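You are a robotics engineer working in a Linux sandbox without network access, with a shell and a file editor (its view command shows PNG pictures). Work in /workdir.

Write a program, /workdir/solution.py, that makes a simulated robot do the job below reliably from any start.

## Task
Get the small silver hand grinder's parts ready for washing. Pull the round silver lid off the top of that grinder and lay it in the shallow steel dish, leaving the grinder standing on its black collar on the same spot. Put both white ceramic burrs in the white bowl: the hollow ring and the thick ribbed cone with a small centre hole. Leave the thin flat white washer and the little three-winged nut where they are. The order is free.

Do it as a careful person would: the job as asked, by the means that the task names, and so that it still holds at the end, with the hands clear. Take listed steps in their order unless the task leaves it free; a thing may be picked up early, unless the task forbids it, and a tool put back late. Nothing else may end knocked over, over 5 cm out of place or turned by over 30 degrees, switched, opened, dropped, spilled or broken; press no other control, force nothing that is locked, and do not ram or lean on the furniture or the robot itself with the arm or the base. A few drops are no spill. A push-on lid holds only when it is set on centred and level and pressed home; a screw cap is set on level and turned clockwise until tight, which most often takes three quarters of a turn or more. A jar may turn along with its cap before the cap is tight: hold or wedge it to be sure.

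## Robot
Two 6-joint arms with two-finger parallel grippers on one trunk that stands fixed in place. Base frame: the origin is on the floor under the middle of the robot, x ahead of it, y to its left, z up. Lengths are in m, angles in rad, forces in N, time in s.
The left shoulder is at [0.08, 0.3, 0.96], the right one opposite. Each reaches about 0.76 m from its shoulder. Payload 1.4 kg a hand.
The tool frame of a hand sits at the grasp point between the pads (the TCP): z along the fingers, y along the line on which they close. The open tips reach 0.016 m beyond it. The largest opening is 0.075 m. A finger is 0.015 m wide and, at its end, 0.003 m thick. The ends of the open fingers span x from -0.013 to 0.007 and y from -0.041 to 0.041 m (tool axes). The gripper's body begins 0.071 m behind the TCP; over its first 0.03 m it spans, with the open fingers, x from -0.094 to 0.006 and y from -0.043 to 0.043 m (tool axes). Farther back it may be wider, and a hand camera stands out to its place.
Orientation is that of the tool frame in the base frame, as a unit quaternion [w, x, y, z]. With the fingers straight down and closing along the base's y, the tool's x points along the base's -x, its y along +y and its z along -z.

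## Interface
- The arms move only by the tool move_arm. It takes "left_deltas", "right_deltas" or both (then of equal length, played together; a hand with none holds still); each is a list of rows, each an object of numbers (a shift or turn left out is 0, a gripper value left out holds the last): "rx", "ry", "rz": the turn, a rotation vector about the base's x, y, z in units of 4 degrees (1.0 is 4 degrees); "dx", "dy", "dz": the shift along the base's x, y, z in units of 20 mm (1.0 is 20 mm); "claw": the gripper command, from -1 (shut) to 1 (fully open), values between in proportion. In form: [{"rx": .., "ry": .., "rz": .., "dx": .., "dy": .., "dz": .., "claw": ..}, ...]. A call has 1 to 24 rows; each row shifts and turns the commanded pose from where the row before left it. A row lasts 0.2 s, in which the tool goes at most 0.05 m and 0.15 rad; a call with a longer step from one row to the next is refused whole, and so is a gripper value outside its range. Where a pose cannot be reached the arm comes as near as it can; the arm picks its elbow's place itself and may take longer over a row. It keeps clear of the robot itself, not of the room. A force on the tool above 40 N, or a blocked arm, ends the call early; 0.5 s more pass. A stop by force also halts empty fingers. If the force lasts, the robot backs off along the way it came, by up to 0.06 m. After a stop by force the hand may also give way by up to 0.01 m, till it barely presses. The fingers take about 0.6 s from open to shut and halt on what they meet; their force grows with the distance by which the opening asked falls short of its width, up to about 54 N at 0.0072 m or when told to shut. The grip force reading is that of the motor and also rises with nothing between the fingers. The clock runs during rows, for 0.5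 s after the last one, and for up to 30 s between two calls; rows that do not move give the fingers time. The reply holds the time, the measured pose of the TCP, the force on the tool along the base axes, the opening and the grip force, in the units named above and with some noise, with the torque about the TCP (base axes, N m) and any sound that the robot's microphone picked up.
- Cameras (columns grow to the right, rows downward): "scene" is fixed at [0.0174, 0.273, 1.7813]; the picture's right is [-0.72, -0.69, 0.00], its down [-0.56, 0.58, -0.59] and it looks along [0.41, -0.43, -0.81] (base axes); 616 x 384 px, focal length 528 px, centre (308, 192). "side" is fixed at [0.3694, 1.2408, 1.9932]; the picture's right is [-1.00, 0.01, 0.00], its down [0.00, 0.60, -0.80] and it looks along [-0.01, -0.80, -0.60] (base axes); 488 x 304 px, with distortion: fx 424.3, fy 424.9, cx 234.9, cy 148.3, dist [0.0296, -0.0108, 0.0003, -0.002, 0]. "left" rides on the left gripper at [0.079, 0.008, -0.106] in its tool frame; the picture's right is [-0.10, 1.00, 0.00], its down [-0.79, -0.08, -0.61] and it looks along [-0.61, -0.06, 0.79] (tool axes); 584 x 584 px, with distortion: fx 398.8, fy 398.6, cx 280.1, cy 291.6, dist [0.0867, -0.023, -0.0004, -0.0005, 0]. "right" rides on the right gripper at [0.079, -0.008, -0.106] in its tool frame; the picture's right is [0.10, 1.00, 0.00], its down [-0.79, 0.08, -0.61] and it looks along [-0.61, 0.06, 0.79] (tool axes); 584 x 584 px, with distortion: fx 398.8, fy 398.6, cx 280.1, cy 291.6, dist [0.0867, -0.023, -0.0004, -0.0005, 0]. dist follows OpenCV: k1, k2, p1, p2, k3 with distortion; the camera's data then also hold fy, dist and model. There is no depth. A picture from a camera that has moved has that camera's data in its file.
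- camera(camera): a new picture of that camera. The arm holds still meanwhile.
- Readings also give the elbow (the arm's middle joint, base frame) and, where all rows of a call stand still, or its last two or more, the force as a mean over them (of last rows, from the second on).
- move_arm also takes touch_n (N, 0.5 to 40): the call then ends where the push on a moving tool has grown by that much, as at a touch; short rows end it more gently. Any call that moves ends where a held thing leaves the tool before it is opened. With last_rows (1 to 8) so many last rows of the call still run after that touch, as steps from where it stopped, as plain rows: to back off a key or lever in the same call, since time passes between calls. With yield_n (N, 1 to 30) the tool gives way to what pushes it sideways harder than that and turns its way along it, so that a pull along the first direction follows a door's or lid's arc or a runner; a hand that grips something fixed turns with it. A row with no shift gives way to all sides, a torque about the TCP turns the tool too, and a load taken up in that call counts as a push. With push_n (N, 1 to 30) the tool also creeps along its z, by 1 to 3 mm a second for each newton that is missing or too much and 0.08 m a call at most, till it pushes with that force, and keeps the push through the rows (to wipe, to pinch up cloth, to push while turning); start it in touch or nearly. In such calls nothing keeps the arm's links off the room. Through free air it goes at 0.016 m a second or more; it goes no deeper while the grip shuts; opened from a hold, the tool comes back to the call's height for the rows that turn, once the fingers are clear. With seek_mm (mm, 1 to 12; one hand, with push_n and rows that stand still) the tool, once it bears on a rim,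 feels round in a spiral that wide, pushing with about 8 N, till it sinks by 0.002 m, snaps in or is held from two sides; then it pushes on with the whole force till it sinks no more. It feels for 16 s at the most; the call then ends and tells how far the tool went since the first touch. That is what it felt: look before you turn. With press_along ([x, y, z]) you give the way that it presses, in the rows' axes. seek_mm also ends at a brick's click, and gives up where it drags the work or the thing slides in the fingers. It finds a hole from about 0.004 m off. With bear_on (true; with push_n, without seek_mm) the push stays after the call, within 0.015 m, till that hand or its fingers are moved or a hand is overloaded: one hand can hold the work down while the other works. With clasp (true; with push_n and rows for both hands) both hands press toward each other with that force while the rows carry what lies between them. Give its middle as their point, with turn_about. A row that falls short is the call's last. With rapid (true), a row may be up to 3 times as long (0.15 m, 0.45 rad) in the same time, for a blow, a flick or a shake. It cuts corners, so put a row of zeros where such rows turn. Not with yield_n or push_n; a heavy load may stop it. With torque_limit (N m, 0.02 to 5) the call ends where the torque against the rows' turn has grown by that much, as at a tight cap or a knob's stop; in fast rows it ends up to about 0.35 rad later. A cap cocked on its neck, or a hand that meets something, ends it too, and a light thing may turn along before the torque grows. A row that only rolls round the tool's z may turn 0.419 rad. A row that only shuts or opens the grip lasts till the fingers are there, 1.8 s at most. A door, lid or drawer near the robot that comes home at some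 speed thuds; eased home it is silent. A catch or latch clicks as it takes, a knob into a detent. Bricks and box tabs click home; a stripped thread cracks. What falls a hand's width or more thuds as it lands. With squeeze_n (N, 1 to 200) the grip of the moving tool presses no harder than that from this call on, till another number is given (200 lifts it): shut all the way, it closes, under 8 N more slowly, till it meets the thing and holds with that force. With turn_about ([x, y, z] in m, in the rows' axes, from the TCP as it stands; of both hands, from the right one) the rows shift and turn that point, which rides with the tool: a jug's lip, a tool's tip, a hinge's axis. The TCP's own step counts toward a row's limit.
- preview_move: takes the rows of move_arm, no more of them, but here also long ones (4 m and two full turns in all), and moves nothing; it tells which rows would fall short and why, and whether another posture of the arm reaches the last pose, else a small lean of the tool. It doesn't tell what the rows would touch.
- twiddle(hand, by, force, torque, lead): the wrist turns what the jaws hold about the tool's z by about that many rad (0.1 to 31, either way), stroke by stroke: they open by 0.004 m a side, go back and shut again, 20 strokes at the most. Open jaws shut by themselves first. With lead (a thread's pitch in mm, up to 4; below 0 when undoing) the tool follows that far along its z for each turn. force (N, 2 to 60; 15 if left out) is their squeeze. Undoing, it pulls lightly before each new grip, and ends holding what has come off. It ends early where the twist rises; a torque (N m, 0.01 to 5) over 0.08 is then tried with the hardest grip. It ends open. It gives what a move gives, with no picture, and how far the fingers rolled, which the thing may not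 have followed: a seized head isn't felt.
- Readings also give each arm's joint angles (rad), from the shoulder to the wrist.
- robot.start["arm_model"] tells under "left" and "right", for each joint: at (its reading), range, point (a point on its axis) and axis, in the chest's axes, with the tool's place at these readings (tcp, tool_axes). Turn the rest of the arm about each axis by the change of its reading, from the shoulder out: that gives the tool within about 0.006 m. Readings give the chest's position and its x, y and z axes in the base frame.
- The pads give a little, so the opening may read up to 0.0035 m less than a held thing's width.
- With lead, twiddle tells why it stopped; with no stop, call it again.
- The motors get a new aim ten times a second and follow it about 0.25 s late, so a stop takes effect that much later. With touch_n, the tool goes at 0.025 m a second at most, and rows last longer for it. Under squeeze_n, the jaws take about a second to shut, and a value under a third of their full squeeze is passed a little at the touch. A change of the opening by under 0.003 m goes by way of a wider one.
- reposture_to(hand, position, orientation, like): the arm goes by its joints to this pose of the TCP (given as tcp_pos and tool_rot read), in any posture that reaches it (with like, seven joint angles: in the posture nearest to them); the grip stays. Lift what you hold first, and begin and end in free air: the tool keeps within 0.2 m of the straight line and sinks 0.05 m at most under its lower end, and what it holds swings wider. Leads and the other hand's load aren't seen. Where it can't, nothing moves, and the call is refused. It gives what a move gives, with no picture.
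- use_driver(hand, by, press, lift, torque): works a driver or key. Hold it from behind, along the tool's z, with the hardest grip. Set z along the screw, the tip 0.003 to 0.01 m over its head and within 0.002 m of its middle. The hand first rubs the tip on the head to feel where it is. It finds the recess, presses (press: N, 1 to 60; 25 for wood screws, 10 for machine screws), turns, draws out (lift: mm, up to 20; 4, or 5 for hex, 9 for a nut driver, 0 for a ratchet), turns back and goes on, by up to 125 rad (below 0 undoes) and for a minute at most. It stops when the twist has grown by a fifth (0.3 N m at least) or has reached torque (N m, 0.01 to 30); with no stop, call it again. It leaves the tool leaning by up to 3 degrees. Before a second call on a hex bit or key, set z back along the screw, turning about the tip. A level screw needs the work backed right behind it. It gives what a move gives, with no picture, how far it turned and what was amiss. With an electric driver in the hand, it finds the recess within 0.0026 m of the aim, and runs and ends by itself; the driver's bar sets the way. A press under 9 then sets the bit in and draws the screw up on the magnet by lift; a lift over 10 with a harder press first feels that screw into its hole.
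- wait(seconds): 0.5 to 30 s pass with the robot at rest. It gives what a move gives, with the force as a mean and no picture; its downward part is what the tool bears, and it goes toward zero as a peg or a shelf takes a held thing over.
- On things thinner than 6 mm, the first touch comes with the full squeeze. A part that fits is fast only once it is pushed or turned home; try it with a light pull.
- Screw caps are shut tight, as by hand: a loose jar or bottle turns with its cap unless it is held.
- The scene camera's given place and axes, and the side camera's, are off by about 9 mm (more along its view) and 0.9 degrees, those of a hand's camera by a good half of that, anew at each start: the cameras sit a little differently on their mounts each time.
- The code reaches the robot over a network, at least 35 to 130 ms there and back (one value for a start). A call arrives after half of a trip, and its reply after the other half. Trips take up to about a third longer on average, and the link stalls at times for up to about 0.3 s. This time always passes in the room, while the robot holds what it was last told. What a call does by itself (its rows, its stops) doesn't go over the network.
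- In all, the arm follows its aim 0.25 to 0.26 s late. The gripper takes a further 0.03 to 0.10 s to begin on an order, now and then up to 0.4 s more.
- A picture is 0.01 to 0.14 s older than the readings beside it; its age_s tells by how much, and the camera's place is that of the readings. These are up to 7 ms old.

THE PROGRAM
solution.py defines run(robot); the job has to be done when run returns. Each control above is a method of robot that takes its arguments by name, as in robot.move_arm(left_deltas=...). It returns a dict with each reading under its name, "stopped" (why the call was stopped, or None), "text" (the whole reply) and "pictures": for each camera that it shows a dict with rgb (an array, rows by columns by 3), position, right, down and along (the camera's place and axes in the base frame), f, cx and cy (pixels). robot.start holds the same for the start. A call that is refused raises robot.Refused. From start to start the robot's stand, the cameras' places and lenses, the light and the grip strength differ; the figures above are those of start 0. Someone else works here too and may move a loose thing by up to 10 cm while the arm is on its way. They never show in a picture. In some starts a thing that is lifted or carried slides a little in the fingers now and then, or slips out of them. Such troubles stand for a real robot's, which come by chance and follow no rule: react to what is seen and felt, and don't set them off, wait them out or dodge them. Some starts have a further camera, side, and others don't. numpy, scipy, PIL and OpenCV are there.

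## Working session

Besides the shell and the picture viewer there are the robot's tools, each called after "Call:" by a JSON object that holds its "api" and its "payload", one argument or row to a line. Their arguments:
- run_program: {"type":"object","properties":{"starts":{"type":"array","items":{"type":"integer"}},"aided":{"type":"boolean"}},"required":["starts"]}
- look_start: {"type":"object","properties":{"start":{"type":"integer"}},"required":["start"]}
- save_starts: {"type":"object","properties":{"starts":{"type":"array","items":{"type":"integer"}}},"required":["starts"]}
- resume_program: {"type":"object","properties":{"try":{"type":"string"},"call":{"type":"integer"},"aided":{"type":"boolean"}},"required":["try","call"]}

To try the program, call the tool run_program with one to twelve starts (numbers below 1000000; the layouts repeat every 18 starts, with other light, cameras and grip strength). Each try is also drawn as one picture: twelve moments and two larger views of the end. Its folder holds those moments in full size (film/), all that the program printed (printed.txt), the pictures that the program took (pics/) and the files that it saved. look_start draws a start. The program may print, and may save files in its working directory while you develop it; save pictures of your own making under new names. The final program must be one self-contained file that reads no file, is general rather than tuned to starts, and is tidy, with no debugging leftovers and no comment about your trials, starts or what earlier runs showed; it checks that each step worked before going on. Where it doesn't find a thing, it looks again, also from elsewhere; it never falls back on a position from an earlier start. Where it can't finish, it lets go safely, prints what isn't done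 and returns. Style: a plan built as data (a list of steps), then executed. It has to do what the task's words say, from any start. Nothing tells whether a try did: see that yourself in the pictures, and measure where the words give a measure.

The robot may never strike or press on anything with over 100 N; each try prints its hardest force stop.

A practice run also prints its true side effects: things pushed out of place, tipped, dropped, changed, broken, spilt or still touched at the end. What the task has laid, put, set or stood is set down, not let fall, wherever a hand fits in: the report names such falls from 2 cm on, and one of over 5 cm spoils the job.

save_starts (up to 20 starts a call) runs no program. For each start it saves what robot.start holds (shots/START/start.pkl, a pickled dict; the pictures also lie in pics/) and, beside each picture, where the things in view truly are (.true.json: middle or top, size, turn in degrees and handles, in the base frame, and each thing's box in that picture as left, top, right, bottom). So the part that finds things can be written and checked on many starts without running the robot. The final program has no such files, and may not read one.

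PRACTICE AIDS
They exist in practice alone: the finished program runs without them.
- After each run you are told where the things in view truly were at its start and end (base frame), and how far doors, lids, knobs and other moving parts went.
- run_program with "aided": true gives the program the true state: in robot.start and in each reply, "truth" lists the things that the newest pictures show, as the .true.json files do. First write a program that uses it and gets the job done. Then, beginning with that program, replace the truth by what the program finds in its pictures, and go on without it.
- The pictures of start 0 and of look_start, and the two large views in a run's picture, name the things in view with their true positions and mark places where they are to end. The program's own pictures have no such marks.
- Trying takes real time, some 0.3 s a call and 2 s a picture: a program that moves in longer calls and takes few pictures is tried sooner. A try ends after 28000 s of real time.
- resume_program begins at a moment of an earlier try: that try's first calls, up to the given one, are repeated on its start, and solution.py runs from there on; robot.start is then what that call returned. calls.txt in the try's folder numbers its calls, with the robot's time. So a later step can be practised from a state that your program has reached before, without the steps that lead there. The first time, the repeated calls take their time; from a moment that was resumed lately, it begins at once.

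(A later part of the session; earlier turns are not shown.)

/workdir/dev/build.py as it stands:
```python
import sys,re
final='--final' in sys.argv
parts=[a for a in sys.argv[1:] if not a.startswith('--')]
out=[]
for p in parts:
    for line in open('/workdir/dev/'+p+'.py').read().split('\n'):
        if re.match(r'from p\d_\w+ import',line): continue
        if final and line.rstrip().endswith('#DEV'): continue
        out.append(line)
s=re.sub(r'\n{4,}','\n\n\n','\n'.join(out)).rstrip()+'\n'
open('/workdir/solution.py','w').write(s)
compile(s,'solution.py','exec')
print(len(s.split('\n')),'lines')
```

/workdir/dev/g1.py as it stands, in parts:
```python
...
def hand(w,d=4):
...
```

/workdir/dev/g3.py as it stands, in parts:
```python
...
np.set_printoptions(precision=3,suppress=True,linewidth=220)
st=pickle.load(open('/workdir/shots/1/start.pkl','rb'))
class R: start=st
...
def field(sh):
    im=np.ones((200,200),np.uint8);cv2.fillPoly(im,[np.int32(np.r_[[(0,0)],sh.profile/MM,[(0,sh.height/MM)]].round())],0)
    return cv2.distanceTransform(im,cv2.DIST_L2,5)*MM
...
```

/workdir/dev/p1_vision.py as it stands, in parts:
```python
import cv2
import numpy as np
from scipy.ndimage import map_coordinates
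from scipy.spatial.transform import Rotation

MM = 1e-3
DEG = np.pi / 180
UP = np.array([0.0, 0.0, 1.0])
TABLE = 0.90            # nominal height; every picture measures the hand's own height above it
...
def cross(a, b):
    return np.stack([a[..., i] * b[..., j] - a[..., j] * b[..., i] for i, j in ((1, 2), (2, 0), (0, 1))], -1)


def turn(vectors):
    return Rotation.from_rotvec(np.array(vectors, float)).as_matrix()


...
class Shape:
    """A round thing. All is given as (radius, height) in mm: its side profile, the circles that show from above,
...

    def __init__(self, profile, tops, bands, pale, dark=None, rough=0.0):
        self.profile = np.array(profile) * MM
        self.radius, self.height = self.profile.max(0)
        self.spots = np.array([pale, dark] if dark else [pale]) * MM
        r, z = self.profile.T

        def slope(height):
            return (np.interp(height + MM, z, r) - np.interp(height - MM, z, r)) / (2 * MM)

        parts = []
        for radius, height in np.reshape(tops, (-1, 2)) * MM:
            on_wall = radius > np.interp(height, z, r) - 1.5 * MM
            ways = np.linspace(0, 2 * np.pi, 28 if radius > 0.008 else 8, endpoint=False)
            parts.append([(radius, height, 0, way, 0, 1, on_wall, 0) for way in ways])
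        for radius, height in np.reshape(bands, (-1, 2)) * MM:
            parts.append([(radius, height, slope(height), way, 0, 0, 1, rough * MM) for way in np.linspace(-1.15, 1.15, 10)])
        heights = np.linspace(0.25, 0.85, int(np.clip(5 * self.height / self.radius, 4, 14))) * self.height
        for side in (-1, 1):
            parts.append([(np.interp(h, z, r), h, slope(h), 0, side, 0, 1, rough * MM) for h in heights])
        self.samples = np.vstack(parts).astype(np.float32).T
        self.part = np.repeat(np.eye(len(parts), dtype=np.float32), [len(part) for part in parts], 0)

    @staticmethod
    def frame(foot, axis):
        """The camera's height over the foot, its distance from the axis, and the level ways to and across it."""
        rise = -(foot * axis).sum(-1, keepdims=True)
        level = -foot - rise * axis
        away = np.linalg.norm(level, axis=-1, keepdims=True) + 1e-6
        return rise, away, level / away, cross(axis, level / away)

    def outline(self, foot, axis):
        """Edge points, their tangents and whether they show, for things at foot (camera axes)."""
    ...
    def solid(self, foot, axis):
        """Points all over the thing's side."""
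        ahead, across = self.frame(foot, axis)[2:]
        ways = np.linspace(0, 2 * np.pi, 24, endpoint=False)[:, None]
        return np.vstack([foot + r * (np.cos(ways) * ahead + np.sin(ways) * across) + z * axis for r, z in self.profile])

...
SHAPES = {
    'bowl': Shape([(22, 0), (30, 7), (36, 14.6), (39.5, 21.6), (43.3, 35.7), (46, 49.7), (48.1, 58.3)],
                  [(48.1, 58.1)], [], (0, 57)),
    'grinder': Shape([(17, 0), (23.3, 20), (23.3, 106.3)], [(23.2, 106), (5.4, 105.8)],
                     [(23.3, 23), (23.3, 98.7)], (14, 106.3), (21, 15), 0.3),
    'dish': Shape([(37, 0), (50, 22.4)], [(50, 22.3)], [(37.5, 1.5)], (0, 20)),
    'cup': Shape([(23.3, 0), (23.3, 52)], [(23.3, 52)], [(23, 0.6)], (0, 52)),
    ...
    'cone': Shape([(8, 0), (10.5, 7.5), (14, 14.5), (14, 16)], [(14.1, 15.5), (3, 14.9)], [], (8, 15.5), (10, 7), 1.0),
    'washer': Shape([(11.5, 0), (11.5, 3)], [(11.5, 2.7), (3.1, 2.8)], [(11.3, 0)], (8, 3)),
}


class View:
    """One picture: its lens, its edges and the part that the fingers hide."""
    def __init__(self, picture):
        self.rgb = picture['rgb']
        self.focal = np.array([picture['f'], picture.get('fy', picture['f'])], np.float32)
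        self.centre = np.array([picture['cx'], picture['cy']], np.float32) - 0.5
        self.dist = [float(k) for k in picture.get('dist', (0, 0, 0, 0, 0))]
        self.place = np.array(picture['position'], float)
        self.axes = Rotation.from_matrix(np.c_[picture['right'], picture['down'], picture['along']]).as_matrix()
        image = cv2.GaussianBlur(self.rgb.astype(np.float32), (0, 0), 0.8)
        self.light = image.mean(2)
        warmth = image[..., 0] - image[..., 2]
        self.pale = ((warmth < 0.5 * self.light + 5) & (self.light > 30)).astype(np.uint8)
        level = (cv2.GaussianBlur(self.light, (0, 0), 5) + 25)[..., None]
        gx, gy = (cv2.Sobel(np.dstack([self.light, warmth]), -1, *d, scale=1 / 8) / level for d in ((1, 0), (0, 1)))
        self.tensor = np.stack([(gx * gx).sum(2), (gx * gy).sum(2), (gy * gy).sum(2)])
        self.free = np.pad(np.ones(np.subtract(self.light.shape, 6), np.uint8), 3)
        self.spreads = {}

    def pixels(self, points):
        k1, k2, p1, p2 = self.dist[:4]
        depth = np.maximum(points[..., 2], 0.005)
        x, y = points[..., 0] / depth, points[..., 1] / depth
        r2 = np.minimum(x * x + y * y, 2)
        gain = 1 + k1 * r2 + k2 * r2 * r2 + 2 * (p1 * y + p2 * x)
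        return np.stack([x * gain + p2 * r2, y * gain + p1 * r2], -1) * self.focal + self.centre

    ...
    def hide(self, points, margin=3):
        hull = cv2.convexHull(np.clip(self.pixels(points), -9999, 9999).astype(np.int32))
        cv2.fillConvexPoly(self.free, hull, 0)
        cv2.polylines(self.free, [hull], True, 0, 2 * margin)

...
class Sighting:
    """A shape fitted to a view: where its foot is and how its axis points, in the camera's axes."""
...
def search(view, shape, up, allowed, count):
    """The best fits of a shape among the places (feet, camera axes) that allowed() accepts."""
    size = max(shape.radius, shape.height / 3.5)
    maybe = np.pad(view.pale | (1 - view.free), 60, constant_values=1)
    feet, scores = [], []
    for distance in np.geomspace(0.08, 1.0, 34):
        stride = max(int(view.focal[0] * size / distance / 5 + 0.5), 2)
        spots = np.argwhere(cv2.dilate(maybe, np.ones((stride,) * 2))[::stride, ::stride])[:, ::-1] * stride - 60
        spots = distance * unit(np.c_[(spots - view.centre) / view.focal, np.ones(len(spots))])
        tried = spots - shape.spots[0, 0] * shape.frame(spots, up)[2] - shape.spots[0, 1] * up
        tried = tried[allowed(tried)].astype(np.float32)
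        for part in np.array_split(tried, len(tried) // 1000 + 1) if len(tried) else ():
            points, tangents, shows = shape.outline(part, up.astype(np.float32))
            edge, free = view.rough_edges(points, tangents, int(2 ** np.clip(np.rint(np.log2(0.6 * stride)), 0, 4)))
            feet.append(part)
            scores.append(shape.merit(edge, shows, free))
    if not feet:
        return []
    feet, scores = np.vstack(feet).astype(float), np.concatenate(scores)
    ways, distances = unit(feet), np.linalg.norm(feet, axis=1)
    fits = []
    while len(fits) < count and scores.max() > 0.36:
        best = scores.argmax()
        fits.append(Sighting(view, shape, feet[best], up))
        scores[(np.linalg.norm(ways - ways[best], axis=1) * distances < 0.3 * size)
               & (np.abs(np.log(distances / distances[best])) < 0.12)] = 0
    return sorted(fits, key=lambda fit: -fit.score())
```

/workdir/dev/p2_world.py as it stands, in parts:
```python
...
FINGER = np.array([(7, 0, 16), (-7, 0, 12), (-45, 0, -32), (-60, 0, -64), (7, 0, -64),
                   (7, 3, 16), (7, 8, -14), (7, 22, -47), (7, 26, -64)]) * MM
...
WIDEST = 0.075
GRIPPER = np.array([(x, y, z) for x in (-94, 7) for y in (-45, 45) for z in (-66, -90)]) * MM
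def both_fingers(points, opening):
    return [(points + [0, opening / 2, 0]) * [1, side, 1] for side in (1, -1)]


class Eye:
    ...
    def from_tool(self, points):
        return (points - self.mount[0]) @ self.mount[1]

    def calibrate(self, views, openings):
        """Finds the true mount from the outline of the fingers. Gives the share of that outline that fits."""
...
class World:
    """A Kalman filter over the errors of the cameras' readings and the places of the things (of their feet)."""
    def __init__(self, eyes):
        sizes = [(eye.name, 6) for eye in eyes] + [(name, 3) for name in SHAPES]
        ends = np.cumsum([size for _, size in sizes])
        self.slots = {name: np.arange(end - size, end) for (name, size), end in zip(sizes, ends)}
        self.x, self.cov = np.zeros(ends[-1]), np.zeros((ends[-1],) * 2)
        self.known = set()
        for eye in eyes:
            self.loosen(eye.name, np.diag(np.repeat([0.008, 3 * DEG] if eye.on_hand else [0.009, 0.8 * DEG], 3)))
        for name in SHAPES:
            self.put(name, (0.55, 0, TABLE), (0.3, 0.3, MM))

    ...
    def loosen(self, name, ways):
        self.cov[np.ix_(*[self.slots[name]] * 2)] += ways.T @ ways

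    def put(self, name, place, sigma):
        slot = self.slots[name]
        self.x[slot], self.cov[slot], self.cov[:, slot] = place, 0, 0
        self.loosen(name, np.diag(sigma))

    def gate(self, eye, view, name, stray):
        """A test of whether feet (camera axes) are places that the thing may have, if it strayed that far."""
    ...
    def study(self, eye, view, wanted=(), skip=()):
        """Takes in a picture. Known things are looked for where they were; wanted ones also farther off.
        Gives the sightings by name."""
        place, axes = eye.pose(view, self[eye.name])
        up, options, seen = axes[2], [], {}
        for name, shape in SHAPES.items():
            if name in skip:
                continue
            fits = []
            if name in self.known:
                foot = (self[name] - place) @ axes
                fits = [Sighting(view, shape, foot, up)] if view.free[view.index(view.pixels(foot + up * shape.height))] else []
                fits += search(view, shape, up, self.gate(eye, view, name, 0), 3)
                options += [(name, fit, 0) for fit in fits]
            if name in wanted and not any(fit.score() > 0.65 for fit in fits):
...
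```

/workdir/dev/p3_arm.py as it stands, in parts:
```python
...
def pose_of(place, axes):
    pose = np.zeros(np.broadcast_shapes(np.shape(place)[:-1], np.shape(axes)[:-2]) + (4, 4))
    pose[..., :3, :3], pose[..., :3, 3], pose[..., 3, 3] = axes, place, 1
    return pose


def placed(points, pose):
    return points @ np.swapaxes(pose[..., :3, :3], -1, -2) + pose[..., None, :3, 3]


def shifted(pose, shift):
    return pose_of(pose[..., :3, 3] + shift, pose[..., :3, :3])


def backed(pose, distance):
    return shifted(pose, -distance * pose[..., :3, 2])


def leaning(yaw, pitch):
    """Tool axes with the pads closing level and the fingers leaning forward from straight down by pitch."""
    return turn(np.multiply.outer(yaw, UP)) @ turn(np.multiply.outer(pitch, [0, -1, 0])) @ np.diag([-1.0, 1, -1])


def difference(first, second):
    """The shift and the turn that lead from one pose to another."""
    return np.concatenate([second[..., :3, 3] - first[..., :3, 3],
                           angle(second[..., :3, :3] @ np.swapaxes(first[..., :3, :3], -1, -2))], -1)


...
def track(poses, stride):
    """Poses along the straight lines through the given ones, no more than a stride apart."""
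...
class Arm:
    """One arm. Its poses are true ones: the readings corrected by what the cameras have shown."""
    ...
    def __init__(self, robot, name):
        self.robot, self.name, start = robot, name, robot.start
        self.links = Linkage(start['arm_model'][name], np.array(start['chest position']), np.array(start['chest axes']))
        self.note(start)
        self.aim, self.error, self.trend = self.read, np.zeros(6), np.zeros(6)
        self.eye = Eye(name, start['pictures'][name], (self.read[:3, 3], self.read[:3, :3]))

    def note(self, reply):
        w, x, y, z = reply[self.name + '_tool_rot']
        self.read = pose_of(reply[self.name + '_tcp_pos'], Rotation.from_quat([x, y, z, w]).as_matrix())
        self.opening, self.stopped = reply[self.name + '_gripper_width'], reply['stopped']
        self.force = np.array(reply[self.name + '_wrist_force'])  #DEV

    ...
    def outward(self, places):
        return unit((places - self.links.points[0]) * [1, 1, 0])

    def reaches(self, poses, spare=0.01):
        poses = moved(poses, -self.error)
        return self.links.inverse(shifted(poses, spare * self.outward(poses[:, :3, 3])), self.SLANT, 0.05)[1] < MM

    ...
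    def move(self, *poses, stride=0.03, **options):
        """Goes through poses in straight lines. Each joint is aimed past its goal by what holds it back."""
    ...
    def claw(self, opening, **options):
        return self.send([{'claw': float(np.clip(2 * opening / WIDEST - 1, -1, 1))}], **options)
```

```bash
cd /workdir/dev; python3 - <<'E'
s=open('p1_vision.py').read()
s=s.replace('''import cv2
import numpy as np
from scipy.ndimage import map_coordinates
''','''from collections import namedtuple
from itertools import combinations, product

import cv2
import numpy as np
from scipy.ndimage import map_coordinates
from scipy.spatial import cKDTree
''')
s=s.replace('''    def __init__(self, profile, tops, bands, pale, dark=None, rough=0.0):
        self.profile = np.array(profile) * MM
''','''    def __init__(self, profile, tops, bands, pale, dark=None, rough=0.0, wall=0):
        self.profile, self.wall = np.array(profile) * MM, wall * MM
        section, line = np.ones((200, 200), np.uint8), np.rint([(0, 0), *profile]).astype(np.int32)
        if wall:
            for inset in range(wall + 1):
                cv2.polylines(section, [np.minimum(line + [-inset, inset], line.max(0))], False, 0)
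        else:
            cv2.fillPoly(section, [np.r_[line, line[-1:] * [0, 1]]], 0)
        self.field = cv2.distanceTransform(section, cv2.DIST_L2, 5) * MM
''')
s=s.replace('''    @staticmethod
    def frame(foot, axis):''','''    def distance(self, points):
        """From the thing, for points counted from its foot."""
        rows, columns = (np.clip(v / MM + 0.5, 0, 199).astype(np.intp) for v in (points[..., 2], np.hypot(points[..., 0], points[..., 1])))
        return self.field[rows, columns]

    @staticmethod
    def frame(foot, axis):''')
s=s.replace("[(48.1, 58.1)], [], (0, 57))","[(48.1, 58.1)], [], (0, 57), wall=3)")
s=s.replace("[(37.5, 1.5)], (0, 20))","[(37.5, 1.5)], (0, 20), wall=1)")
s=s.replace('''(8, 3)),
}''','''(8, 3)),
    'lid': Shape([(20, 0), (20, 5.6), (23.5, 5.7), (23.5, 13.4)], [(23.2, 13), (5.4, 12.8)], [(23.5, 5.7)], (14, 13.4)),
}
OPEN_GRINDER = Shape([(17, 0), (23.3, 20), (23.3, 98.7)], [(23.2, 98.7)], [(23.3, 23)], (23, 70), (21, 15), 0.3)''')
s=s.replace('''        self.pale = ((''','''        self.wood = warmth > 0.3 * self.light + 3
        self.pale = ((''')
open('p1_vision.py','w').write(s)
s=open('p2_world.py').read()
s=s.replace("        self.known = set()\n","        self.shapes, self.known = dict(SHAPES), set()\n")
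s=s.replace("for name, shape in SHAPES.items():\n            if name in skip","for name, shape in self.shapes.items():\n            if name in skip")
s=s.replace('''            fits = []
            if name in self.known:
                foot = (self[name] - place) @ axes
                fits = [Sighting(view, shape, foot, up)] if view.free[view.index(view.pixels(foot + up * shape.height))] else []
                fits += search(view, shape, up, self.gate(eye, view, name, 0), 3)
''','''            fits = []
            if name in self.known:
                foot = (self[name] - place) @ axes
                if view.free[view.index(view.pixels(shape.solid(foot, up)))].mean() > 0.2:
                    fits = [Sighting(view, shape, foot, up)]
                fits += search(view, shape, up, self.gate(eye, view, name, 0), 3)
''')
open('p2_world.py','w').write(s)
E
cat > p4_job.py <<'E'
from p3_arm import *  #DEV


def cloud(*parts):
    """Points all over convex parts, each given by its corners in mm."""
    points = np.vstack([np.linspace(a, b, int(np.linalg.norm(np.subtract(a, b)) / 2) + 2)
                        for part in parts for a, b in combinations(part, 2)])
    corners = np.vstack(parts)
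    return np.vstack([corners, points[np.unique(np.rint(points / 6), axis=0, return_index=True)[1]]]) * MM


# Cuts through a finger: x of its back edge, z there and at its straight edge, and its thickness.
CUTS = ((-7, 12, 16, 3), (-29, -14, -14, 8), (-45, -32, -32, 16), (-88, -54, -54, 23))
FINGER_CLOUD = cloud(*[[(x, y, z) for back, z_back, z_edge, thick in pair for x, z in ((back, z_back), (7, z_edge)) for y in (0, thick)]
                       for pair in zip(CUTS, CUTS[1:])])
TIP = np.array([7, 0, 16]) * MM


def palm_cloud(lens):
    housing = np.array(list(product((-11, 11), (-11, 11), (-24, 0)))) @ turn([0, -37.5 * DEG, 0]).T
    return cloud(list(product((-94, 6), (-43, 43), (-66, -88))), list(product((-72, -16), (-26, 26), (-88, -200))),
                 [(0, 0, -118), lens / MM + [0, 0, -12]], housing + lens / MM)


# How a thing is taken: the point of the pads on its axis, the height of the tips over its foot, its width and the squeeze.
Grip = namedtuple('Grip', 'pad tips width squeeze')
GRIPS = {'ring': Grip(np.array([1, 0, 7]) * MM, 3 * MM, 38 * MM, 20),
         'cone': Grip(np.array([1, 0, 7]) * MM, 3 * MM, 28 * MM, 20),
         'lid': Grip(np.array([2, 0, 10]) * MM, 4 * MM, 47 * MM, 25),
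         'grinder': Grip(np.array([1, 0, 11]) * MM, 45 * MM, 46.5 * MM, 40)}
SEAM = 98.7 * MM
LID_GRIP = Grip(np.array([4, 0, 13]) * MM, SEAM, 47 * MM, 30)
HOLD_PITCH = 65 * DEG       # steeper, the holding fingers stand in the way of the pulling ones
HOVER, NEAR = 0.07, 0.025   # where the hand stops to look, counted back along its fingers


def gripping(grip, foot, yaw, pitch):
    axes = leaning(*np.broadcast_arrays(yaw, pitch))
    return pose_of(foot - (axes @ grip.pad) * [1, 1, 0] + UP * (grip.tips - (axes @ TIP)[..., 2:]), axes)


def grid(*ranges):
    return [axis.ravel() for axis in np.meshgrid(*ranges)]


def heading(way):
    return np.arctan2(way[..., 1], way[..., 0])


class Trouble(Exception):
    """A step did not work."""


class Job:
    """What the robot knows and does."""

    def __init__(self, robot):
        self.robot = robot
        self.left, self.right = self.arms = [Arm(robot, name) for name in ('left', 'right')]
        self.world = World([arm.eye for arm in self.arms])
        self.palms = {arm: palm_cloud(arm.eye.told[0]) for arm in self.arms}
        self.looked = {arm: arm.read for arm in self.arms}
        self.loads, self.inside, self.overviews = {}, {}, []

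    # Seeing

    def picture(self, arm):
        return View(self.robot.camera(camera=arm.name)['pictures'][arm.name])

    def look(self, arm, *wanted):
        view, world = self.picture(arm), self.world
        for part in both_fingers(FINGER, arm.opening) + [GRIPPER] + ([self.load_cloud(arm)] if arm in self.loads else []):
            view.hide(arm.eye.from_tool(part))
        way, swing = np.linalg.norm(difference(self.looked[arm], arm.read).reshape(2, 3), axis=1)
        self.looked[arm], across = arm.read, arm.read[:3, 1]
        world.loosen(arm.name, np.diag(np.repeat([MM + 0.02 * way + 0.005 * swing, 0.3 * DEG + 0.04 * way + 0.035 * swing], 3)))
        world.loosen(arm.name, np.r_[cross(across, arm.read[:3, :3] @ [0.044, 0, 0.24]), across][None] * 0.7 * DEG)
        overview = (arm, view, view.free.copy())
        seen = world.study(arm.eye, view, wanted, [name for name, _ in self.loads.values()] + list(self.inside))
        for each in self.arms:
            each.error = world[each.name]
        self.view = overview
        LOG.looked(self, arm, view, seen)  #DEV
        return seen

    def find(self, arm, name):
        if name not in self.look(arm, name):
            raise Trouble(f'the {name} is not to be seen')

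    # Planning

    def load_cloud(self, arm):
        name, pose = self.loads[arm]
        return placed(self.world.shapes[name].solid(np.array([MM, 0, 0]), UP) - [MM, 0, 0], pose)

    def hand_cloud(self, arm, opening):
        return np.vstack(both_fingers(FINGER_CLOUD, opening) + [self.palms[arm]])

    def room(self, arm, poses, opening, ignore=()):
        """For each pose, the least distance from the hand and its load to the table, the things and the other hand."""
        world, other = self.world, self.arms[arm is self.left]
        points = self.hand_cloud(arm, opening)
        bonus = np.zeros(len(points))
        if arm in self.loads:
            load = self.load_cloud(arm)
            points, bonus = np.vstack([points, load]), np.r_[bonus, np.full(len(load), 4 * MM)]
        points = placed(points, poses)
        room = placed(self.palms[arm], poses)[..., 2].min(1) - TABLE
        held = {name: (each.pose @ pose)[:3, 3] for each, (name, pose) in self.loads.items()}
        for name in world.known - set(ignore) - set(self.loads.get(arm, ())[:1]):
            foot = held.get(name, world[name])
            if name in self.inside:
                foot = world[self.inside[name]] + UP * world.shapes[self.inside[name]].wall
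            room = np.minimum(room, (world.shapes[name].distance(points - foot) + bonus).min(1))
        if other.name not in ignore:
            tree = cKDTree(placed(self.hand_cloud(other, other.opening), other.pose))
            room = np.minimum(room, tree.query(points, distance_upper_bound=0.03)[0].min(1))
        return room

    @staticmethod
    def cheapest(costs, judge, enough):
        """The option with the best worth less cost, and its worth. judge() gives the worths of some options."""
        best, merit, worth = None, -np.inf, -np.inf
        for some in np.array_split(np.argsort(costs), len(costs) // 120 + 1):
            if not len(some) or enough - costs[some[0]] <= merit:
                break
            worths = np.minimum(judge(some), enough)
            merits = np.where(worths > 2 * MM, worths - costs[some], -np.inf)
            if merits.max() > merit:
                best, merit, worth = some[merits.argmax()], merits.max(), worths[merits.argmax()]
        return best, merit

    def way_in(self, arm, poses, opening, ignore=()):
        """The room on the last stretch to each pose; none where the arm does not reach."""
        room = np.zeros(len(poses))
        good = arm.reaches(poses)
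        if good.any():
            good[good] = arm.reaches(backed(poses[good], NEAR), 0.005)
        if good.any():
            room[good] = np.min([self.room(arm, backed(poses[good], back), opening, ignore) + 0.05 * back
                                 for back in (0, 0.015, 0.03, 0.05)], 0)
        return room

    def choose_grip(self, arm, name):
        grip, foot = GRIPS[name], self.world[name]
        swing, pitch = grid(np.arange(-84, 85, 6) * DEG, np.arange(10, 56, 3) * DEG)
        poses = gripping(grip, foot, heading(arm.outward(foot)) + swing, pitch)
        costs = 0.004 * np.abs(swing) + 0.012 * np.abs(pitch - 22 * DEG)
        best, merit = self.cheapest(costs, lambda some: self.way_in(arm, poses[some], grip.width + 0.02, [name]), 0.02)
        return (None if best is None else poses[best]), merit

    def choose_release(self, arm, vessel):
        foot, axis = self.world[vessel], self.loads[arm][1][:3, 2]
        swing, pitch, ahead, rise = grid(np.arange(-45, 46, 15) * DEG, np.arange(10, 61, 4) * DEG,
                                         np.arange(0, 13, 4) * MM, np.arange(0, 31, 3) * MM)
        yaw = heading(arm.outward(foot)) + swing
        axes = leaning(yaw, pitch)
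        load = self.load_cloud(arm) @ np.swapaxes(axes, 1, 2)
        place = foot - load.mean(1) * [1, 1, 0] + np.c_[ahead * np.cos(yaw), ahead * np.sin(yaw), rise - load[..., 2].min(1)]
        poses = pose_of(place + UP * (self.world.shapes[vessel].wall + 2 * MM), axes)
        costs = 0.002 * np.abs(swing) + 0.006 * np.arccos(np.clip(axes[:, 2] @ axis, -1, 1)) + 0.1 * ahead + 0.25 * rise
        best, merit = self.cheapest(costs, lambda some: self.way_in(arm, poses[some], arm.opening + 0.008), 0.006)
        return (None if best is None else poses[best]), merit

    # Moving

    @staticmethod
    def within_reach(arm, pose):
        poses = shifted(pose, np.outer(np.arange(0, -0.25, -0.005), arm.outward(pose[:3, 3])))
        return poses[arm.reaches(poses).argmax()]

    def go(self, arm, *poses, stride=0.03):
        done = arm.move(*poses, stride=stride)
        LOG.moved(arm)  #DEV
        if not done:
            raise Trouble(f'the {arm.name} arm was stopped: {arm.stopped or "out of reach"}')

    def travel(self, arm, goal):
        """Goes to a pose, over the things if they are in the way."""
        start, options = arm.pose, []
        for rise in np.arange(0, 0.2, 0.02):
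            top = min(start[2, 3], goal[2, 3]) + rise
            corners = [self.within_reach(arm, shifted(pose, UP * (top - pose[2, 3]))) for pose in (start, goal) if top > pose[2, 3]]
            way = track([start, *corners, goal], 0.012)
            room, count = self.room(arm, way, arm.opening), np.arange(len(way))
            wanted = np.minimum(np.minimum(room[0] + 0.003 * count, room[-1] + 0.003 * count[::-1]), 0.02)
            lack = np.max(wanted - room) if arm.reaches(way[1:], 0).all() else np.inf
            options.append((max(lack, 2 * MM), rise, room[1:].min(), corners))
            if lack <= 2 * MM:
                break
        lack, rise, least, corners = min(options)
        print('   travel', arm.name, round(lack, 3), rise, round(least, 3))  #DEV
        if lack > 0.012 or least <= 0:
            raise Trouble(f'there is no free way for the {arm.name} arm')
        self.go(arm, *corners, goal, stride=0.02 if arm in self.loads else 0.03)

    def approach(self, arm, name, choose, opening, slack):
        """Brings the hand to a pose at a thing, looking on the way and choosing anew if the thing has moved."""
        for _ in range(4):
            goal, spot = choose(), self.world[name].copy()
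            if goal is None:
                raise Trouble(f'the {arm.name} hand cannot get at the {name}')
            print('  goal', name, np.round(goal[:3, 3], 3), 'yaw', round(heading(goal[:3, 2]) / DEG), 'pitch', round(np.arccos(-goal[2, 2]) / DEG))  #DEV
            self.travel(arm, self.within_reach(arm, backed(goal, HOVER)))
            if opening:
                arm.claw(opening)
            for back in (NEAR, 0):
                self.find(arm, name)
                shift = self.world[name] - spot
                if np.linalg.norm(shift) > 0.012:
                    break
                self.go(arm, backed(shifted(goal, shift), back), stride=0.008)
            else:
                goal = shifted(goal, shift)
                miss = (arm.pose[:3, 3] - goal[:3, 3]) @ turn(UP * heading(goal[:3, 2]))
                print('  miss', np.round(miss * 1e3, 1))  #DEV
                if (np.abs(miss) < slack).all():
                    return goal
            self.withdraw(arm, goal)
        raise Trouble(f'the {arm.name} hand does not come to rest at the {name}')

    def withdraw(self, arm, goal):
        """Backs out along the fingers, as far as the hand still has to go to be clear of a goal."""
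        pose = arm.pose
        gone = (goal[:3, 3] - pose[:3, 3]) @ goal[:3, 2]
        self.go(arm, *[self.within_reach(arm, backed(pose, back - gone)) for back in (NEAR, HOVER) if back > gone - 0.03], stride=0.015)

    def rest(self, arm):
        side = 1 if arm is self.left else -1
        return pose_of([0.36, 0.23 * side, 1.12], leaning(-30 * DEG * side, 28 * DEG))

    def grasp(self, arm, name, grip, foot):
        arm.claw(0, squeeze_n=grip.squeeze)
        print('  grasp', name, arm.opening)  #DEV
        if not grip.width - 0.006 < arm.opening < grip.width + 0.002:
            raise Trouble(f'the {name} is not between the fingers')
        pose = np.linalg.inv(arm.pose) @ pose_of(foot, np.eye(3))
        self.loads[arm] = name, shifted(pose, [0, -pose[1, 3], 0])

    def release(self, arm, gap):
        name, pose = self.loads.pop(arm)
        self.world.put(name, (arm.pose @ pose)[:3, 3], (0.004, 0.004, 0.002))
        arm.claw(arm.opening + gap)

    # Steps

    def survey(self):
        for arm in self.arms:
            self.go(arm, pose_of(np.r_[arm.pose[:2, 3], 1.05], leaning(0, 10 * DEG)), self.rest(arm))
            views, openings = [], []
            for opening in (0.038, WIDEST):
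                arm.claw(opening)
                views.append(self.picture(arm))
                openings.append(arm.opening)
            arm.eye.calibrate(views, openings)
            self.look(arm, *set(SHAPES) - {'lid'})
            self.overviews.append(self.view)

    def pick(self, name):
        arm = max(self.arms, key=lambda arm: self.choose_grip(arm, name)[1])
        grip = GRIPS[name]
        goal = self.approach(arm, name, lambda: self.choose_grip(arm, name)[0], grip.width + 0.02, np.array([3.5, 6, 3]) * MM)
        self.picture(arm)  #DEV
        self.grasp(arm, name, grip, self.world[name])
        self.go(arm, shifted(arm.pose, UP * 0.012), stride=0.008)
        self.withdraw(arm, goal)
        return arm

    def lay(self, arm, vessel):
        name = self.loads[arm][0]
        goal = self.approach(arm, vessel, lambda: self.choose_release(arm, vessel)[0], None, np.array([4, 4, 4]) * MM)
        self.picture(arm)  #DEV
        self.release(arm, 0.008)
        self.inside[name] = vessel
        self.withdraw(arm, goal)
        self.look(arm, vessel)

    def put_away(self, name, vessel):
        self.lay(self.pick(name), vessel)

    def on_table(self, spots):
        around = 0.04 * np.array([(np.cos(a), np.sin(a), 0) for a in np.arange(12) * np.pi / 6])
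        wood = np.zeros((len(spots), len(around)), bool)
        for arm, view, free in self.overviews:
            place, axes = arm.eye.pose(view, self.world[arm.name])
            at = view.index(view.pixels((spots[:, None] + around - place) @ axes))
            wood |= view.wood[at] & (free[at] > 0)
        return wood.mean(1)

    def plan_pull(self):
        """Where to stand the grinder so that both hands can get at it from opposite sides, and the way there."""
        left, right, grip, home = self.left, self.right, GRIPS['grinder'], self.world['grinder']
        yaws = np.arange(-100, 31, 5) * DEG
        starts = gripping(grip, home, yaws, HOLD_PITCH)
        start_room = self.way_in(left, starts, grip.width + 0.016, ['grinder', 'right'])
        x, y, yaw, apart, pitch = grid(np.arange(-0.17, 0.03, 0.01), np.arange(-0.08, 0.081, 0.01), np.arange(-105, -64, 5) * DEG,
                                       np.array([180, 170]) * DEG, np.array([45, 57]) * DEG)
        spots = home + np.c_[x, y, 0 * x]
        holds, pulls = gripping(grip, spots, yaw, HOLD_PITCH), gripping(LID_GRIP, spots, yaw + apart, pitch)
        good = spots[:, 0] > min(self.world[n][0] - SHAPES[n].radius for n in ('bowl', 'dish')) - 0.008
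        good[good] = right.reaches(shifted(pulls[good], UP * 0.02))
        good[good] = left.reaches(holds[good])
        costs = 0.03 * np.hypot(x, y) + 0.025 * (np.pi - apart) + 0.005 * (pitch - 45 * DEG)
        self.loads[left] = 'grinder', np.linalg.inv(starts[0]) @ pose_of(home, np.eye(3))
        merits = np.full(len(x), -np.inf)
        for some in np.array_split(np.flatnonzero(good), good.sum() // 200 + 1):
            merits[some] = np.minimum(self.room(left, holds[some], grip.width, ['right']), 0.018) - costs[some]
        best = (2 * MM, None, None, None)
        for index in np.argsort(-merits)[:12]:
            for first in np.argsort(-np.minimum(start_room, 0.018) + 0.002 * np.abs(yaws - yaw[index]))[:6]:
                for share in (0.5, 0.2):
                    middle = gripping(grip, (home + spots[index]) / 2, yaws[first] + share * (yaw[index] - yaws[first]), HOLD_PITCH)
                    way = [starts[first], middle, holds[index]]
                    room = min(start_room[first], self.room(left, track(way, 0.012), grip.width, ['right']).min(), 0.018)
                    if room - costs[index] > best[0] and left.reaches(middle[None])[0]:
                        best = room - costs[index], way, (yaw[index] + apart[index], pitch[index]), (room, spots[index], yaws[first] / DEG, yaw[index] / DEG, apart[index] / DEG, pitch[index] / DEG, share)
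        del self.loads[left]
        print('  pull plan', good.sum(), best[0], best[3])  #DEV
        self.way, self.pull = best[1:3]
        return self.way[0] if self.way else None

    def hold_grinder(self):
        arm, grip = self.left, GRIPS['grinder']
        goal = self.approach(arm, 'grinder', self.plan_pull, grip.width + 0.016, np.array([2.5, 3, 4]) * MM)
        self.look(arm, 'grinder')
        self.home = self.world['grinder'].copy()
        self.grasp(arm, 'grinder', grip, self.home)
        self.way = [arm.pose] + [shifted(pose, goal[:3, 3] - self.way[0][:3, 3]) for pose in self.way[1:]]
        self.start_error = arm.error.copy()
        self.carry(self.way)

    def carry(self, way):
        """Takes the grinder along a way, just clear of the table, and stands it down."""
        arm = self.left
        for pose in track(way, 0.05):
            self.go(arm, shifted(pose, UP * 0.008), stride=0.008)
            self.look(arm)
        self.go(arm, shifted(way[-1], UP * -0.002), stride=0.004)
        self.look(arm)

    def pull_lid(self):
        holder, arm = self.left, self.right
        load = self.loads.pop(holder)
        self.world.put('grinder', np.r_[(holder.pose @ load[1])[:2, 3], TABLE], (0.005, 0.005, MM))
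        self.go(holder, shifted(holder.pose, UP * -0.006), stride=0.004)
        goal = self.approach(arm, 'grinder', lambda: gripping(LID_GRIP, self.world['grinder'], *self.pull), LID_GRIP.width + 0.01,
                             np.array([2, 3, 1.5]) * MM)
        self.look(arm, 'grinder')
        self.picture(holder)  #DEV
        self.robot.camera(camera='scene')  #DEV
        self.grasp(arm, 'lid', LID_GRIP, self.world['grinder'] + UP * 0.093)
        self.world.known.add('lid')
        self.world.shapes['grinder'] = OPEN_GRINDER
        self.loads[holder] = load
        start = arm.pose
        for up in (4, 8, 12, 16, 20):
            self.go(arm, shifted(start, UP * up * MM), stride=0.004)
            self.picture(holder)  #DEV
        self.withdraw(arm, goal)

    def lay_lid(self):
        self.lay(self.right, 'dish')
        self.park(self.right)

    def return_grinder(self):
        arm = self.left
        self.carry(self.way[::-1])
        self.release(arm, 0.016)
        self.withdraw(arm, arm.pose)
        self.look(arm, 'grinder')
        self.park(arm)

    def park(self, arm):
        self.travel(arm, self.rest(arm))
        arm.claw(WIDEST)
        self.look(arm)


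PLAN = [('find the things', Job.survey),
        ('put the ring burr in the bowl', Job.put_away, 'ring', 'bowl'),
        ('put the cone burr in the bowl', Job.put_away, 'cone', 'bowl'),
        ('hold the grinder', Job.hold_grinder),
        ('pull the lid off', Job.pull_lid),
        ('lay the lid in the dish', Job.lay_lid),
        ('stand the grinder on its spot', Job.return_grinder)]


def run(robot):
    job = Job(robot)
    for words, step, *names in PLAN:
        print('STEP', words)  #DEV
        step(job, *names)
E
cat > logger.py <<'E'


import pickle, time, traceback
np.set_printoptions(precision=4, suppress=True, linewidth=220)
TRUE_NAMES = {'ring burr': 'ring', 'cone burr': 'cone', 'cupping bowl': 'bowl', 'parts dish': 'dish', 'small coffee grinder': 'grinder',
              'catch cup': 'cup', 'click washer': 'washer', 'small grinder lid': 'lid'}


class Logged:
    def __init__(self, robot):
        self.robot, self.start, self.Refused, self.log = robot, robot.start, robot.Refused, [('start', {}, robot.start)]
        self.notes, self.t0, self.file = [], time.process_time(), open('trace.txt', 'w')

    def __getattr__(self, name):
        def call(**kw):
            reply = getattr(self.robot, name)(**kw)
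            self.log.append((name, kw, reply))
            return reply
        return call

    def truth(self):
        return {v: t for t in self.log[-1][2].get('truth', []) for k, v in TRUE_NAMES.items() if t['name'].endswith(k)}

    def say(self, *a, **k):
        _print(f'{len(self.log) - 1:3d}', *a, file=self.file, flush=True)

    def looked(self, job, arm, view, seen):
        T, W = self.truth(), job.world
        def err(n):
            return ' (%.0f %.0f)' % tuple((W[n][:2] - T[n]['centre'][:2]) * 1e3) if n in T else ''
        self.say('look', arm.name[0], ' '.join('%.1f' % v for v in W[arm.name] * np.repeat([1e3, 1 / DEG], 3)), '|',
                 ' '.join(f"{n[:4]} {f.note[0]:.2f}/{f.note[1]:.0f}{'*' if f.note[2] else ''}{err(n)}" for n, f in seen.items()), 't%.0f' % (time.process_time() - self.t0))
        self.notes.append(dict(i=len(self.log) - 1, arm=arm.name, error=W[arm.name].copy(), mount=arm.eye.mount, told=arm.eye.told, opening=arm.opening,
                               loads={a.name: l for a, l in job.loads.items()}, inside=dict(job.inside), things={n: W[n].copy() for n in W.known},
                               fits={n: (f.foot, f.axis, f.cov, f.note) for n, f in seen.items()}))

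    def moved(self, arm):
        self.say('   move', arm.name[0], ' '.join('%.1f' % v for v in arm.last), 'F', arm.force, 'w', arm.opening)


_run, _print = run, print


def run(robot):
    global LOG, print
    robot = LOG = Logged(robot)
    print = LOG.say
    try:
        _run(robot)
    except Exception:
        print(traceback.format_exc())
        _print(traceback.format_exc()[-300:])
    finally:
        pickle.dump(robot.log, open('log.pkl', 'wb'))
        pickle.dump(robot.notes, open('notes.pkl', 'wb'))
E
python3 build.py p1_vision p2_world p3_arm p4_job logger
cat > t5.py <<'E'
import pickle,time,sys
from p4_job import *
np.set_printoptions(precision=3,suppress=True,linewidth=220)
st=pickle.load(open('/workdir/shots/1/start.pkl','rb'))
class R: start=st
def desc(g): return None if g is None else (np.round(g[:3,3],3),round(heading(g[:3,2])/DEG),round(np.arccos(-g[2,2])/DEG))
for ox in (0,-0.05,-0.1):
    J=Job(R)
    for a in J.arms: a.read=J.rest(a)
    for n,p in dict(bowl=(.53,.03),dish=(.56,-.19),cup=(.515,-.296),grinder=(.63,-.07),ring=(.6,.13),cone=(.64,.05),washer=(.775,.008)).items():
        J.world.put(n,(p[0]+ox,p[1],TABLE),(MM,)*3);J.world.known.add(n)
    for n in('ring','cone'):
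        t=time.time();g,m=J.choose_grip(J.left,n);print(ox,n,desc(g),round(m,4),desc(J.choose_grip(J.right,n)[0]),round(time.time()-t,1))
        J.loads[J.left]=n,np.linalg.inv(g)@pose_of(J.world[n],np.eye(3));J.left.opening=GRIPS[n].width-0.001
        t=time.time();g,m=J.choose_release(J.left,'bowl');print('   rel',desc(g),round(m,4),(g@J.loads[J.left][1])[:3,3],round(time.time()-t,1))
        del J.loads[J.left];J.inside[n]='bowl'
    t=time.time();J.plan_pull();print(round(time.time()-t,1))
    g=gripping(LID_GRIP,np.zeros(3),*J.pull);J.loads[J.right]='lid',np.linalg.inv(g)@pose_of(UP*0.093,np.eye(3));J.right.opening=0.046
    t=time.time();g,m=J.choose_release(J.right,'dish');print('   rel',desc(g),round(m,4),(g@J.loads[J.right][1])[:3,3],round(time.time()-t,1))
E
python3 t5.py
```

```text
1030 lines
0 ring (array([0.598, 0.131, 0.92 ]), -23, 28) 0.0183 None 0.2
   rel (array([0.528, 0.031, 0.938]), -30, 26) 0.0028 [0.53  0.03  0.918] 1.2
0 cone (array([0.637, 0.054, 0.918]), -59, 52) 0.0011 None 0.4
   rel (array([0.528, 0.031, 0.941]), -30, 34) 0.0004 [0.527 0.031 0.922] 4.0
  pull plan 1289 0.004228957930472305 (np.float64(0.013181398622691631), array([ 0.48, -0.1 ,  0.9 ]), np.float64(-10.0), np.float64(-80.0), np.float64(170.0), np.float64(45.0), 0.2)
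3.2
   rel (array([ 0.554, -0.191,  0.925]), 12, 46) 0.0059 [ 0.56  -0.19   0.903] 0.4
-0.05 ring (array([0.548, 0.131, 0.92 ]), -19, 22) 0.02 None 0.4
   rel (array([0.479, 0.031, 0.937]), -33, 22) 0.003 [0.48  0.03  0.917] 1.2
-0.05 cone (array([0.589, 0.054, 0.919]), -73, 46) 0.0116 (array([0.587, 0.048, 0.919]), 33, 43) 0.8
   rel (array([0.478, 0.031, 0.941]), -33, 34) 0.001 [0.478 0.031 0.922] 4.1
  pull plan 3367 0.012385944268953189 (np.float64(0.015048691262290137), array([ 0.53, -0.09,  0.9 ]), np.float64(-80.0), np.float64(-95.0), np.float64(180.0), np.float64(57.0), 0.5)
6.2
   rel (array([ 0.502, -0.192,  0.925]), 14, 54) 0.0057 [ 0.51  -0.19   0.904] 0.7
-0.1 ring (array([0.498, 0.131, 0.92 ]), -21, 22) 0.02 (array([0.496, 0.129, 0.919]), 20, 43) 0.8
   rel (array([0.429, 0.031, 0.937]), -36, 22) 0.003 [0.43  0.03  0.917] 1.8
-0.1 cone (array([0.538, 0.051, 0.92 ]), -22, 25) 0.0175 (array([0.537, 0.048, 0.92 ]), 36, 37) 0.7
   rel (array([0.428, 0.031, 0.941]), -36, 26) 0.0021 [0.43 0.03 0.92] 2.8
  pull plan 5867 0.014624427193578211 (np.float64(0.015048691262290137), array([ 0.52, -0.06,  0.9 ]), np.float64(-95.0), np.float64(-100.0), np.float64(180.0), np.float64(45.0), 0.5)
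5.0
   rel (array([ 0.454, -0.192,  0.925]), 15, 46) 0.0059 [ 0.46  -0.19   0.903] 0.5
```

Call:
{"api": "run_program", "payload": {
  "starts": [0,1,2],
  "aided": true
}}

```text
start 0: the program ran to its end; ended at 81 s after 45 calls; force stops 0; side effects: grinder cone burr is still touched; picture: runs/008_start0/film.png
truly, at the start (base frame, m): small coffee grinder middle [0.53, -0.07, 0.961], turned 90.0 degrees; small grinder cone burr middle [0.54, 0.05, 0.908], turned 90.0 degrees; white cupping bowl middle [0.43, 0.03, 0.929], turned 90.0 degrees; small grinder ring burr middle [0.5, 0.13, 0.907], turned 90.0 degrees; dark roast jar lid middle [0.4, -0.64, 0.996], turned 90.0 degrees; dark roast jar middle [0.4, -0.64, 0.947], turned 90.0 degrees; small grinder catch cup middle [0.415, -0.296, 0.926], turned 90.0 degrees; plunger middle [0.449, 0.605, 1.023], turned 110.0 degrees; coffee press middle [0.44, 0.63, 0.986], turned 110.0 degrees; light roast jar lid middle [0.44, -0.75, 0.996], turned 90.0 degrees; steel parts dish middle [0.46, -0.19, 0.912], turned 90.0 degrees; light roast jar middle [0.44, -0.75, 0.947], turned 90.0 degrees; small grinder lid middle [0.53, -0.07, 1.0], turned 90.0 degrees
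truly, at the end (base frame, m): small coffee grinder middle [0.53, -0.07, 0.961], turned 90.0 degrees; small grinder cone burr middle [0.429, 0.027, 0.978], turned 74.0 degrees; white cupping bowl middle [0.43, 0.031, 0.929], turned 93.0 degrees; small grinder ring burr middle [0.428, 0.032, 0.914], turned 79.0 degrees; small grinder lid middle [0.53, -0.07, 1.0], turned 90.0 degrees; small grinder catch cup middle [0.415, -0.296, 0.926], turned 90.0 degrees; steel parts dish middle [0.46, -0.19, 0.912], turned 90.0 degrees; small grinder click washer middle [0.675, 0.008, 0.902], turned 105.0 degrees; small grinder adjustment nut middle [0.705, -0.012, 0.903], turned 130.0 degrees; small grinder crank handle middle [0.767, -0.121, 0.902], turned -112.0 degrees; small grinder crank knob middle [0.748, -0.169, 0.923], turned to -0.0 degrees (shut 0.0, open 360.0); dark roast jar lid middle [0.4, -0.64, 0.996], turned 90.0 degrees; dark roast jar middle [0.4, -0.64, 0.947], turned 90.0 degrees
truly, parts that move: small grinder crank knob turns from 0 (shut) to 360 (open) degrees: -0 at the start, -0 to -0 on the way, -0 at the end
elf.choose_release(arm, vessel)[0], None, np.array([4, 4, 4]) * MM)
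  File "solution.py", line 790, in approach
    self.find(arm, name)
    ~~~~~~~~~^^^^^^^^^^^
  File "solution.py", line 670, in find
    raise Trouble(f'the {name} is not to be seen')
<run_path>.Trouble: the bowl is not to be seen

start 1: the program ran to its end; ended at 43 s after 22 calls; force stops 0; side effects: none; picture: runs/008_start1/film.png
truly, at the start (base frame, m): small coffee grinder middle [0.63, -0.07, 0.961], turned 90.0 degrees; small grinder cone burr middle [0.64, 0.05, 0.908], turned 90.0 degrees; white cupping bowl middle [0.53, 0.03, 0.929], turned 90.0 degrees; small grinder ring burr middle [0.6, 0.13, 0.907], turned 90.0 degrees; small grinder catch cup middle [0.515, -0.296, 0.926], turned 90.0 degrees; steel parts dish middle [0.56, -0.19, 0.912], turned 90.0 degrees; dark roast jar middle [0.5, -0.64, 0.947], turned 90.0 degrees; coffee press middle [0.54, 0.63, 0.986], turned 110.0 degrees; dark roast jar lid middle [0.5, -0.64, 0.996], turned 90.0 degrees; small grinder lid middle [0.63, -0.07, 1.0], turned 90.0 degrees; plunger middle [0.549, 0.605, 1.023], turned 110.0 degrees
truly, at the end (base frame, m): small coffee grinder middle [0.63, -0.07, 0.961], turned 90.0 degrees; small grinder cone burr middle [0.64, 0.05, 0.908], turned 90.0 degrees; white cupping bowl middle [0.53, 0.03, 0.929], turned 90.0 degrees; small grinder ring burr middle [0.578, 0.143, 0.907], turned 89.0 degrees; small grinder lid middle [0.63, -0.07, 1.0], turned 90.0 degrees; small grinder click washer middle [0.775, 0.008, 0.902], turned 105.0 degrees; small grinder catch cup middle [0.515, -0.296, 0.926], turned 90.0 degrees; small grinder adjustment nut middle [0.805, -0.012, 0.903], turned 130.0 degrees; steel parts dish middle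 [0.56, -0.19, 0.912], turned 90.0 degrees; steel dosing cup middle [0.9, 0.32, 0.93], turned 90.0 degrees; small grinder crank handle middle [0.867, -0.121, 0.902], turned -112.0 degrees; small grinder crank knob middle [0.848, -0.169, 0.923], turned to -0.0 degrees (shut 0.0, open 360.0)
truly, parts that move: small grinder crank knob turns from 0 (shut) to 360 (open) degrees: -0 at the start, -0 to -0 on the way, -0 at the end
^^^^^^^^^^^^^^^^^^^^^^^^^^
  File "solution.py", line 758, in go
    raise Trouble(f'the {arm.name} arm was stopped: {arm.stopped or "out of reach"}')
<run_path>.Trouble: the left arm was stopped: stopped in row 6 (left hand): the held thing left the tool; the commanded pose is now the measured one

start 2: the program ran to its end; ended at 112 s after 60 calls; force stops 0; side effects: grinder tipped; grinder was pushed out of place; picture: runs/008_start2/film.png
truly, at the start (base frame, m): small coffee grinder middle [0.58, -0.07, 0.961], turned 90.0 degrees; small grinder cone burr middle [0.59, 0.05, 0.908], turned 90.0 degrees; white cupping bowl middle [0.48, 0.03, 0.929], turned 90.0 degrees; small grinder ring burr middle [0.55, 0.13, 0.907], turned 90.0 degrees; small grinder catch cup middle [0.465, -0.296, 0.926], turned 90.0 degrees; steel parts dish middle [0.51, -0.19, 0.912], turned 90.0 degrees; small grinder lid middle [0.58, -0.07, 1.0], turned 90.0 degrees; coffee press middle [0.49, 0.63, 0.986], turned 110.0 degrees; dark roast jar lid middle [0.45, -0.64, 0.996], turned 90.0 degrees; plunger middle [0.499, 0.605, 1.023], turned 110.0 degrees
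truly, at the end (base frame, m): small coffee grinder middle [0.502, -0.067, 0.924], turned 90.0 degrees; small grinder cone burr middle [0.474, 0.046, 0.915], turned 149.0 degrees; white cupping bowl middle [0.471, 0.047, 0.929], turned 105.0 degrees; small grinder ring burr middle [0.473, 0.047, 0.914], turned 91.0 degrees; small grinder shaft middle [0.517, -0.067, 0.924], turned to 1.5 degrees (shut 0.0, open 360.0); small grinder lid middle [0.463, -0.067, 0.924], turned 90.0 degrees; small grinder click washer middle [0.725, 0.008, 0.902], turned 105.0 degrees; small grinder adjustment nut middle [0.755, -0.012, 0.903], turned 130.0 degrees; steel parts dish middle [0.51, -0.19, 0.912], turned 90.0 degrees; small grinder catch cup middle [0.465, -0.296, 0.926], turned 90.0 degrees; small grinder crank handle middle [0.817, -0.121, 0.902], turned -112.0 degrees; small grinder crank knob middle [0.798, -0.169, 0.923], turned to -0.0 degrees (shut 0.0, open 360.0); glass succulent planter middle [0.95, -0.05, 0.942], turned 90.0 degrees; steel dosing cup middle [0.85, 0.32, 0.93], turned 90.0 degrees; dark roast jar lid middle [0.45, -0.64, 0.996], turned 90.0 degrees
truly, parts that move: small grinder crank knob turns from 0 (shut) to 360 (open) degrees: -0 at the start, -0 to -0 on the way, -0 at the end; small grinder shaft turns from 0 (shut) to 360 (open) degrees: -0 at the start, -0 to 1.5 on the way, 1.5 at the end
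 self.plan_pull, grip.width + 0.016, np.array([2.5, 3, 4]) * MM)
  File "solution.py", line 790, in approach
    self.find(arm, name)
    ~~~~~~~~~^^^^^^^^^^^
  File "solution.py", line 670, in find
    raise Trouble(f'the {name} is not to be seen')
<run_path>.Trouble: the grinder is not to be seen
```

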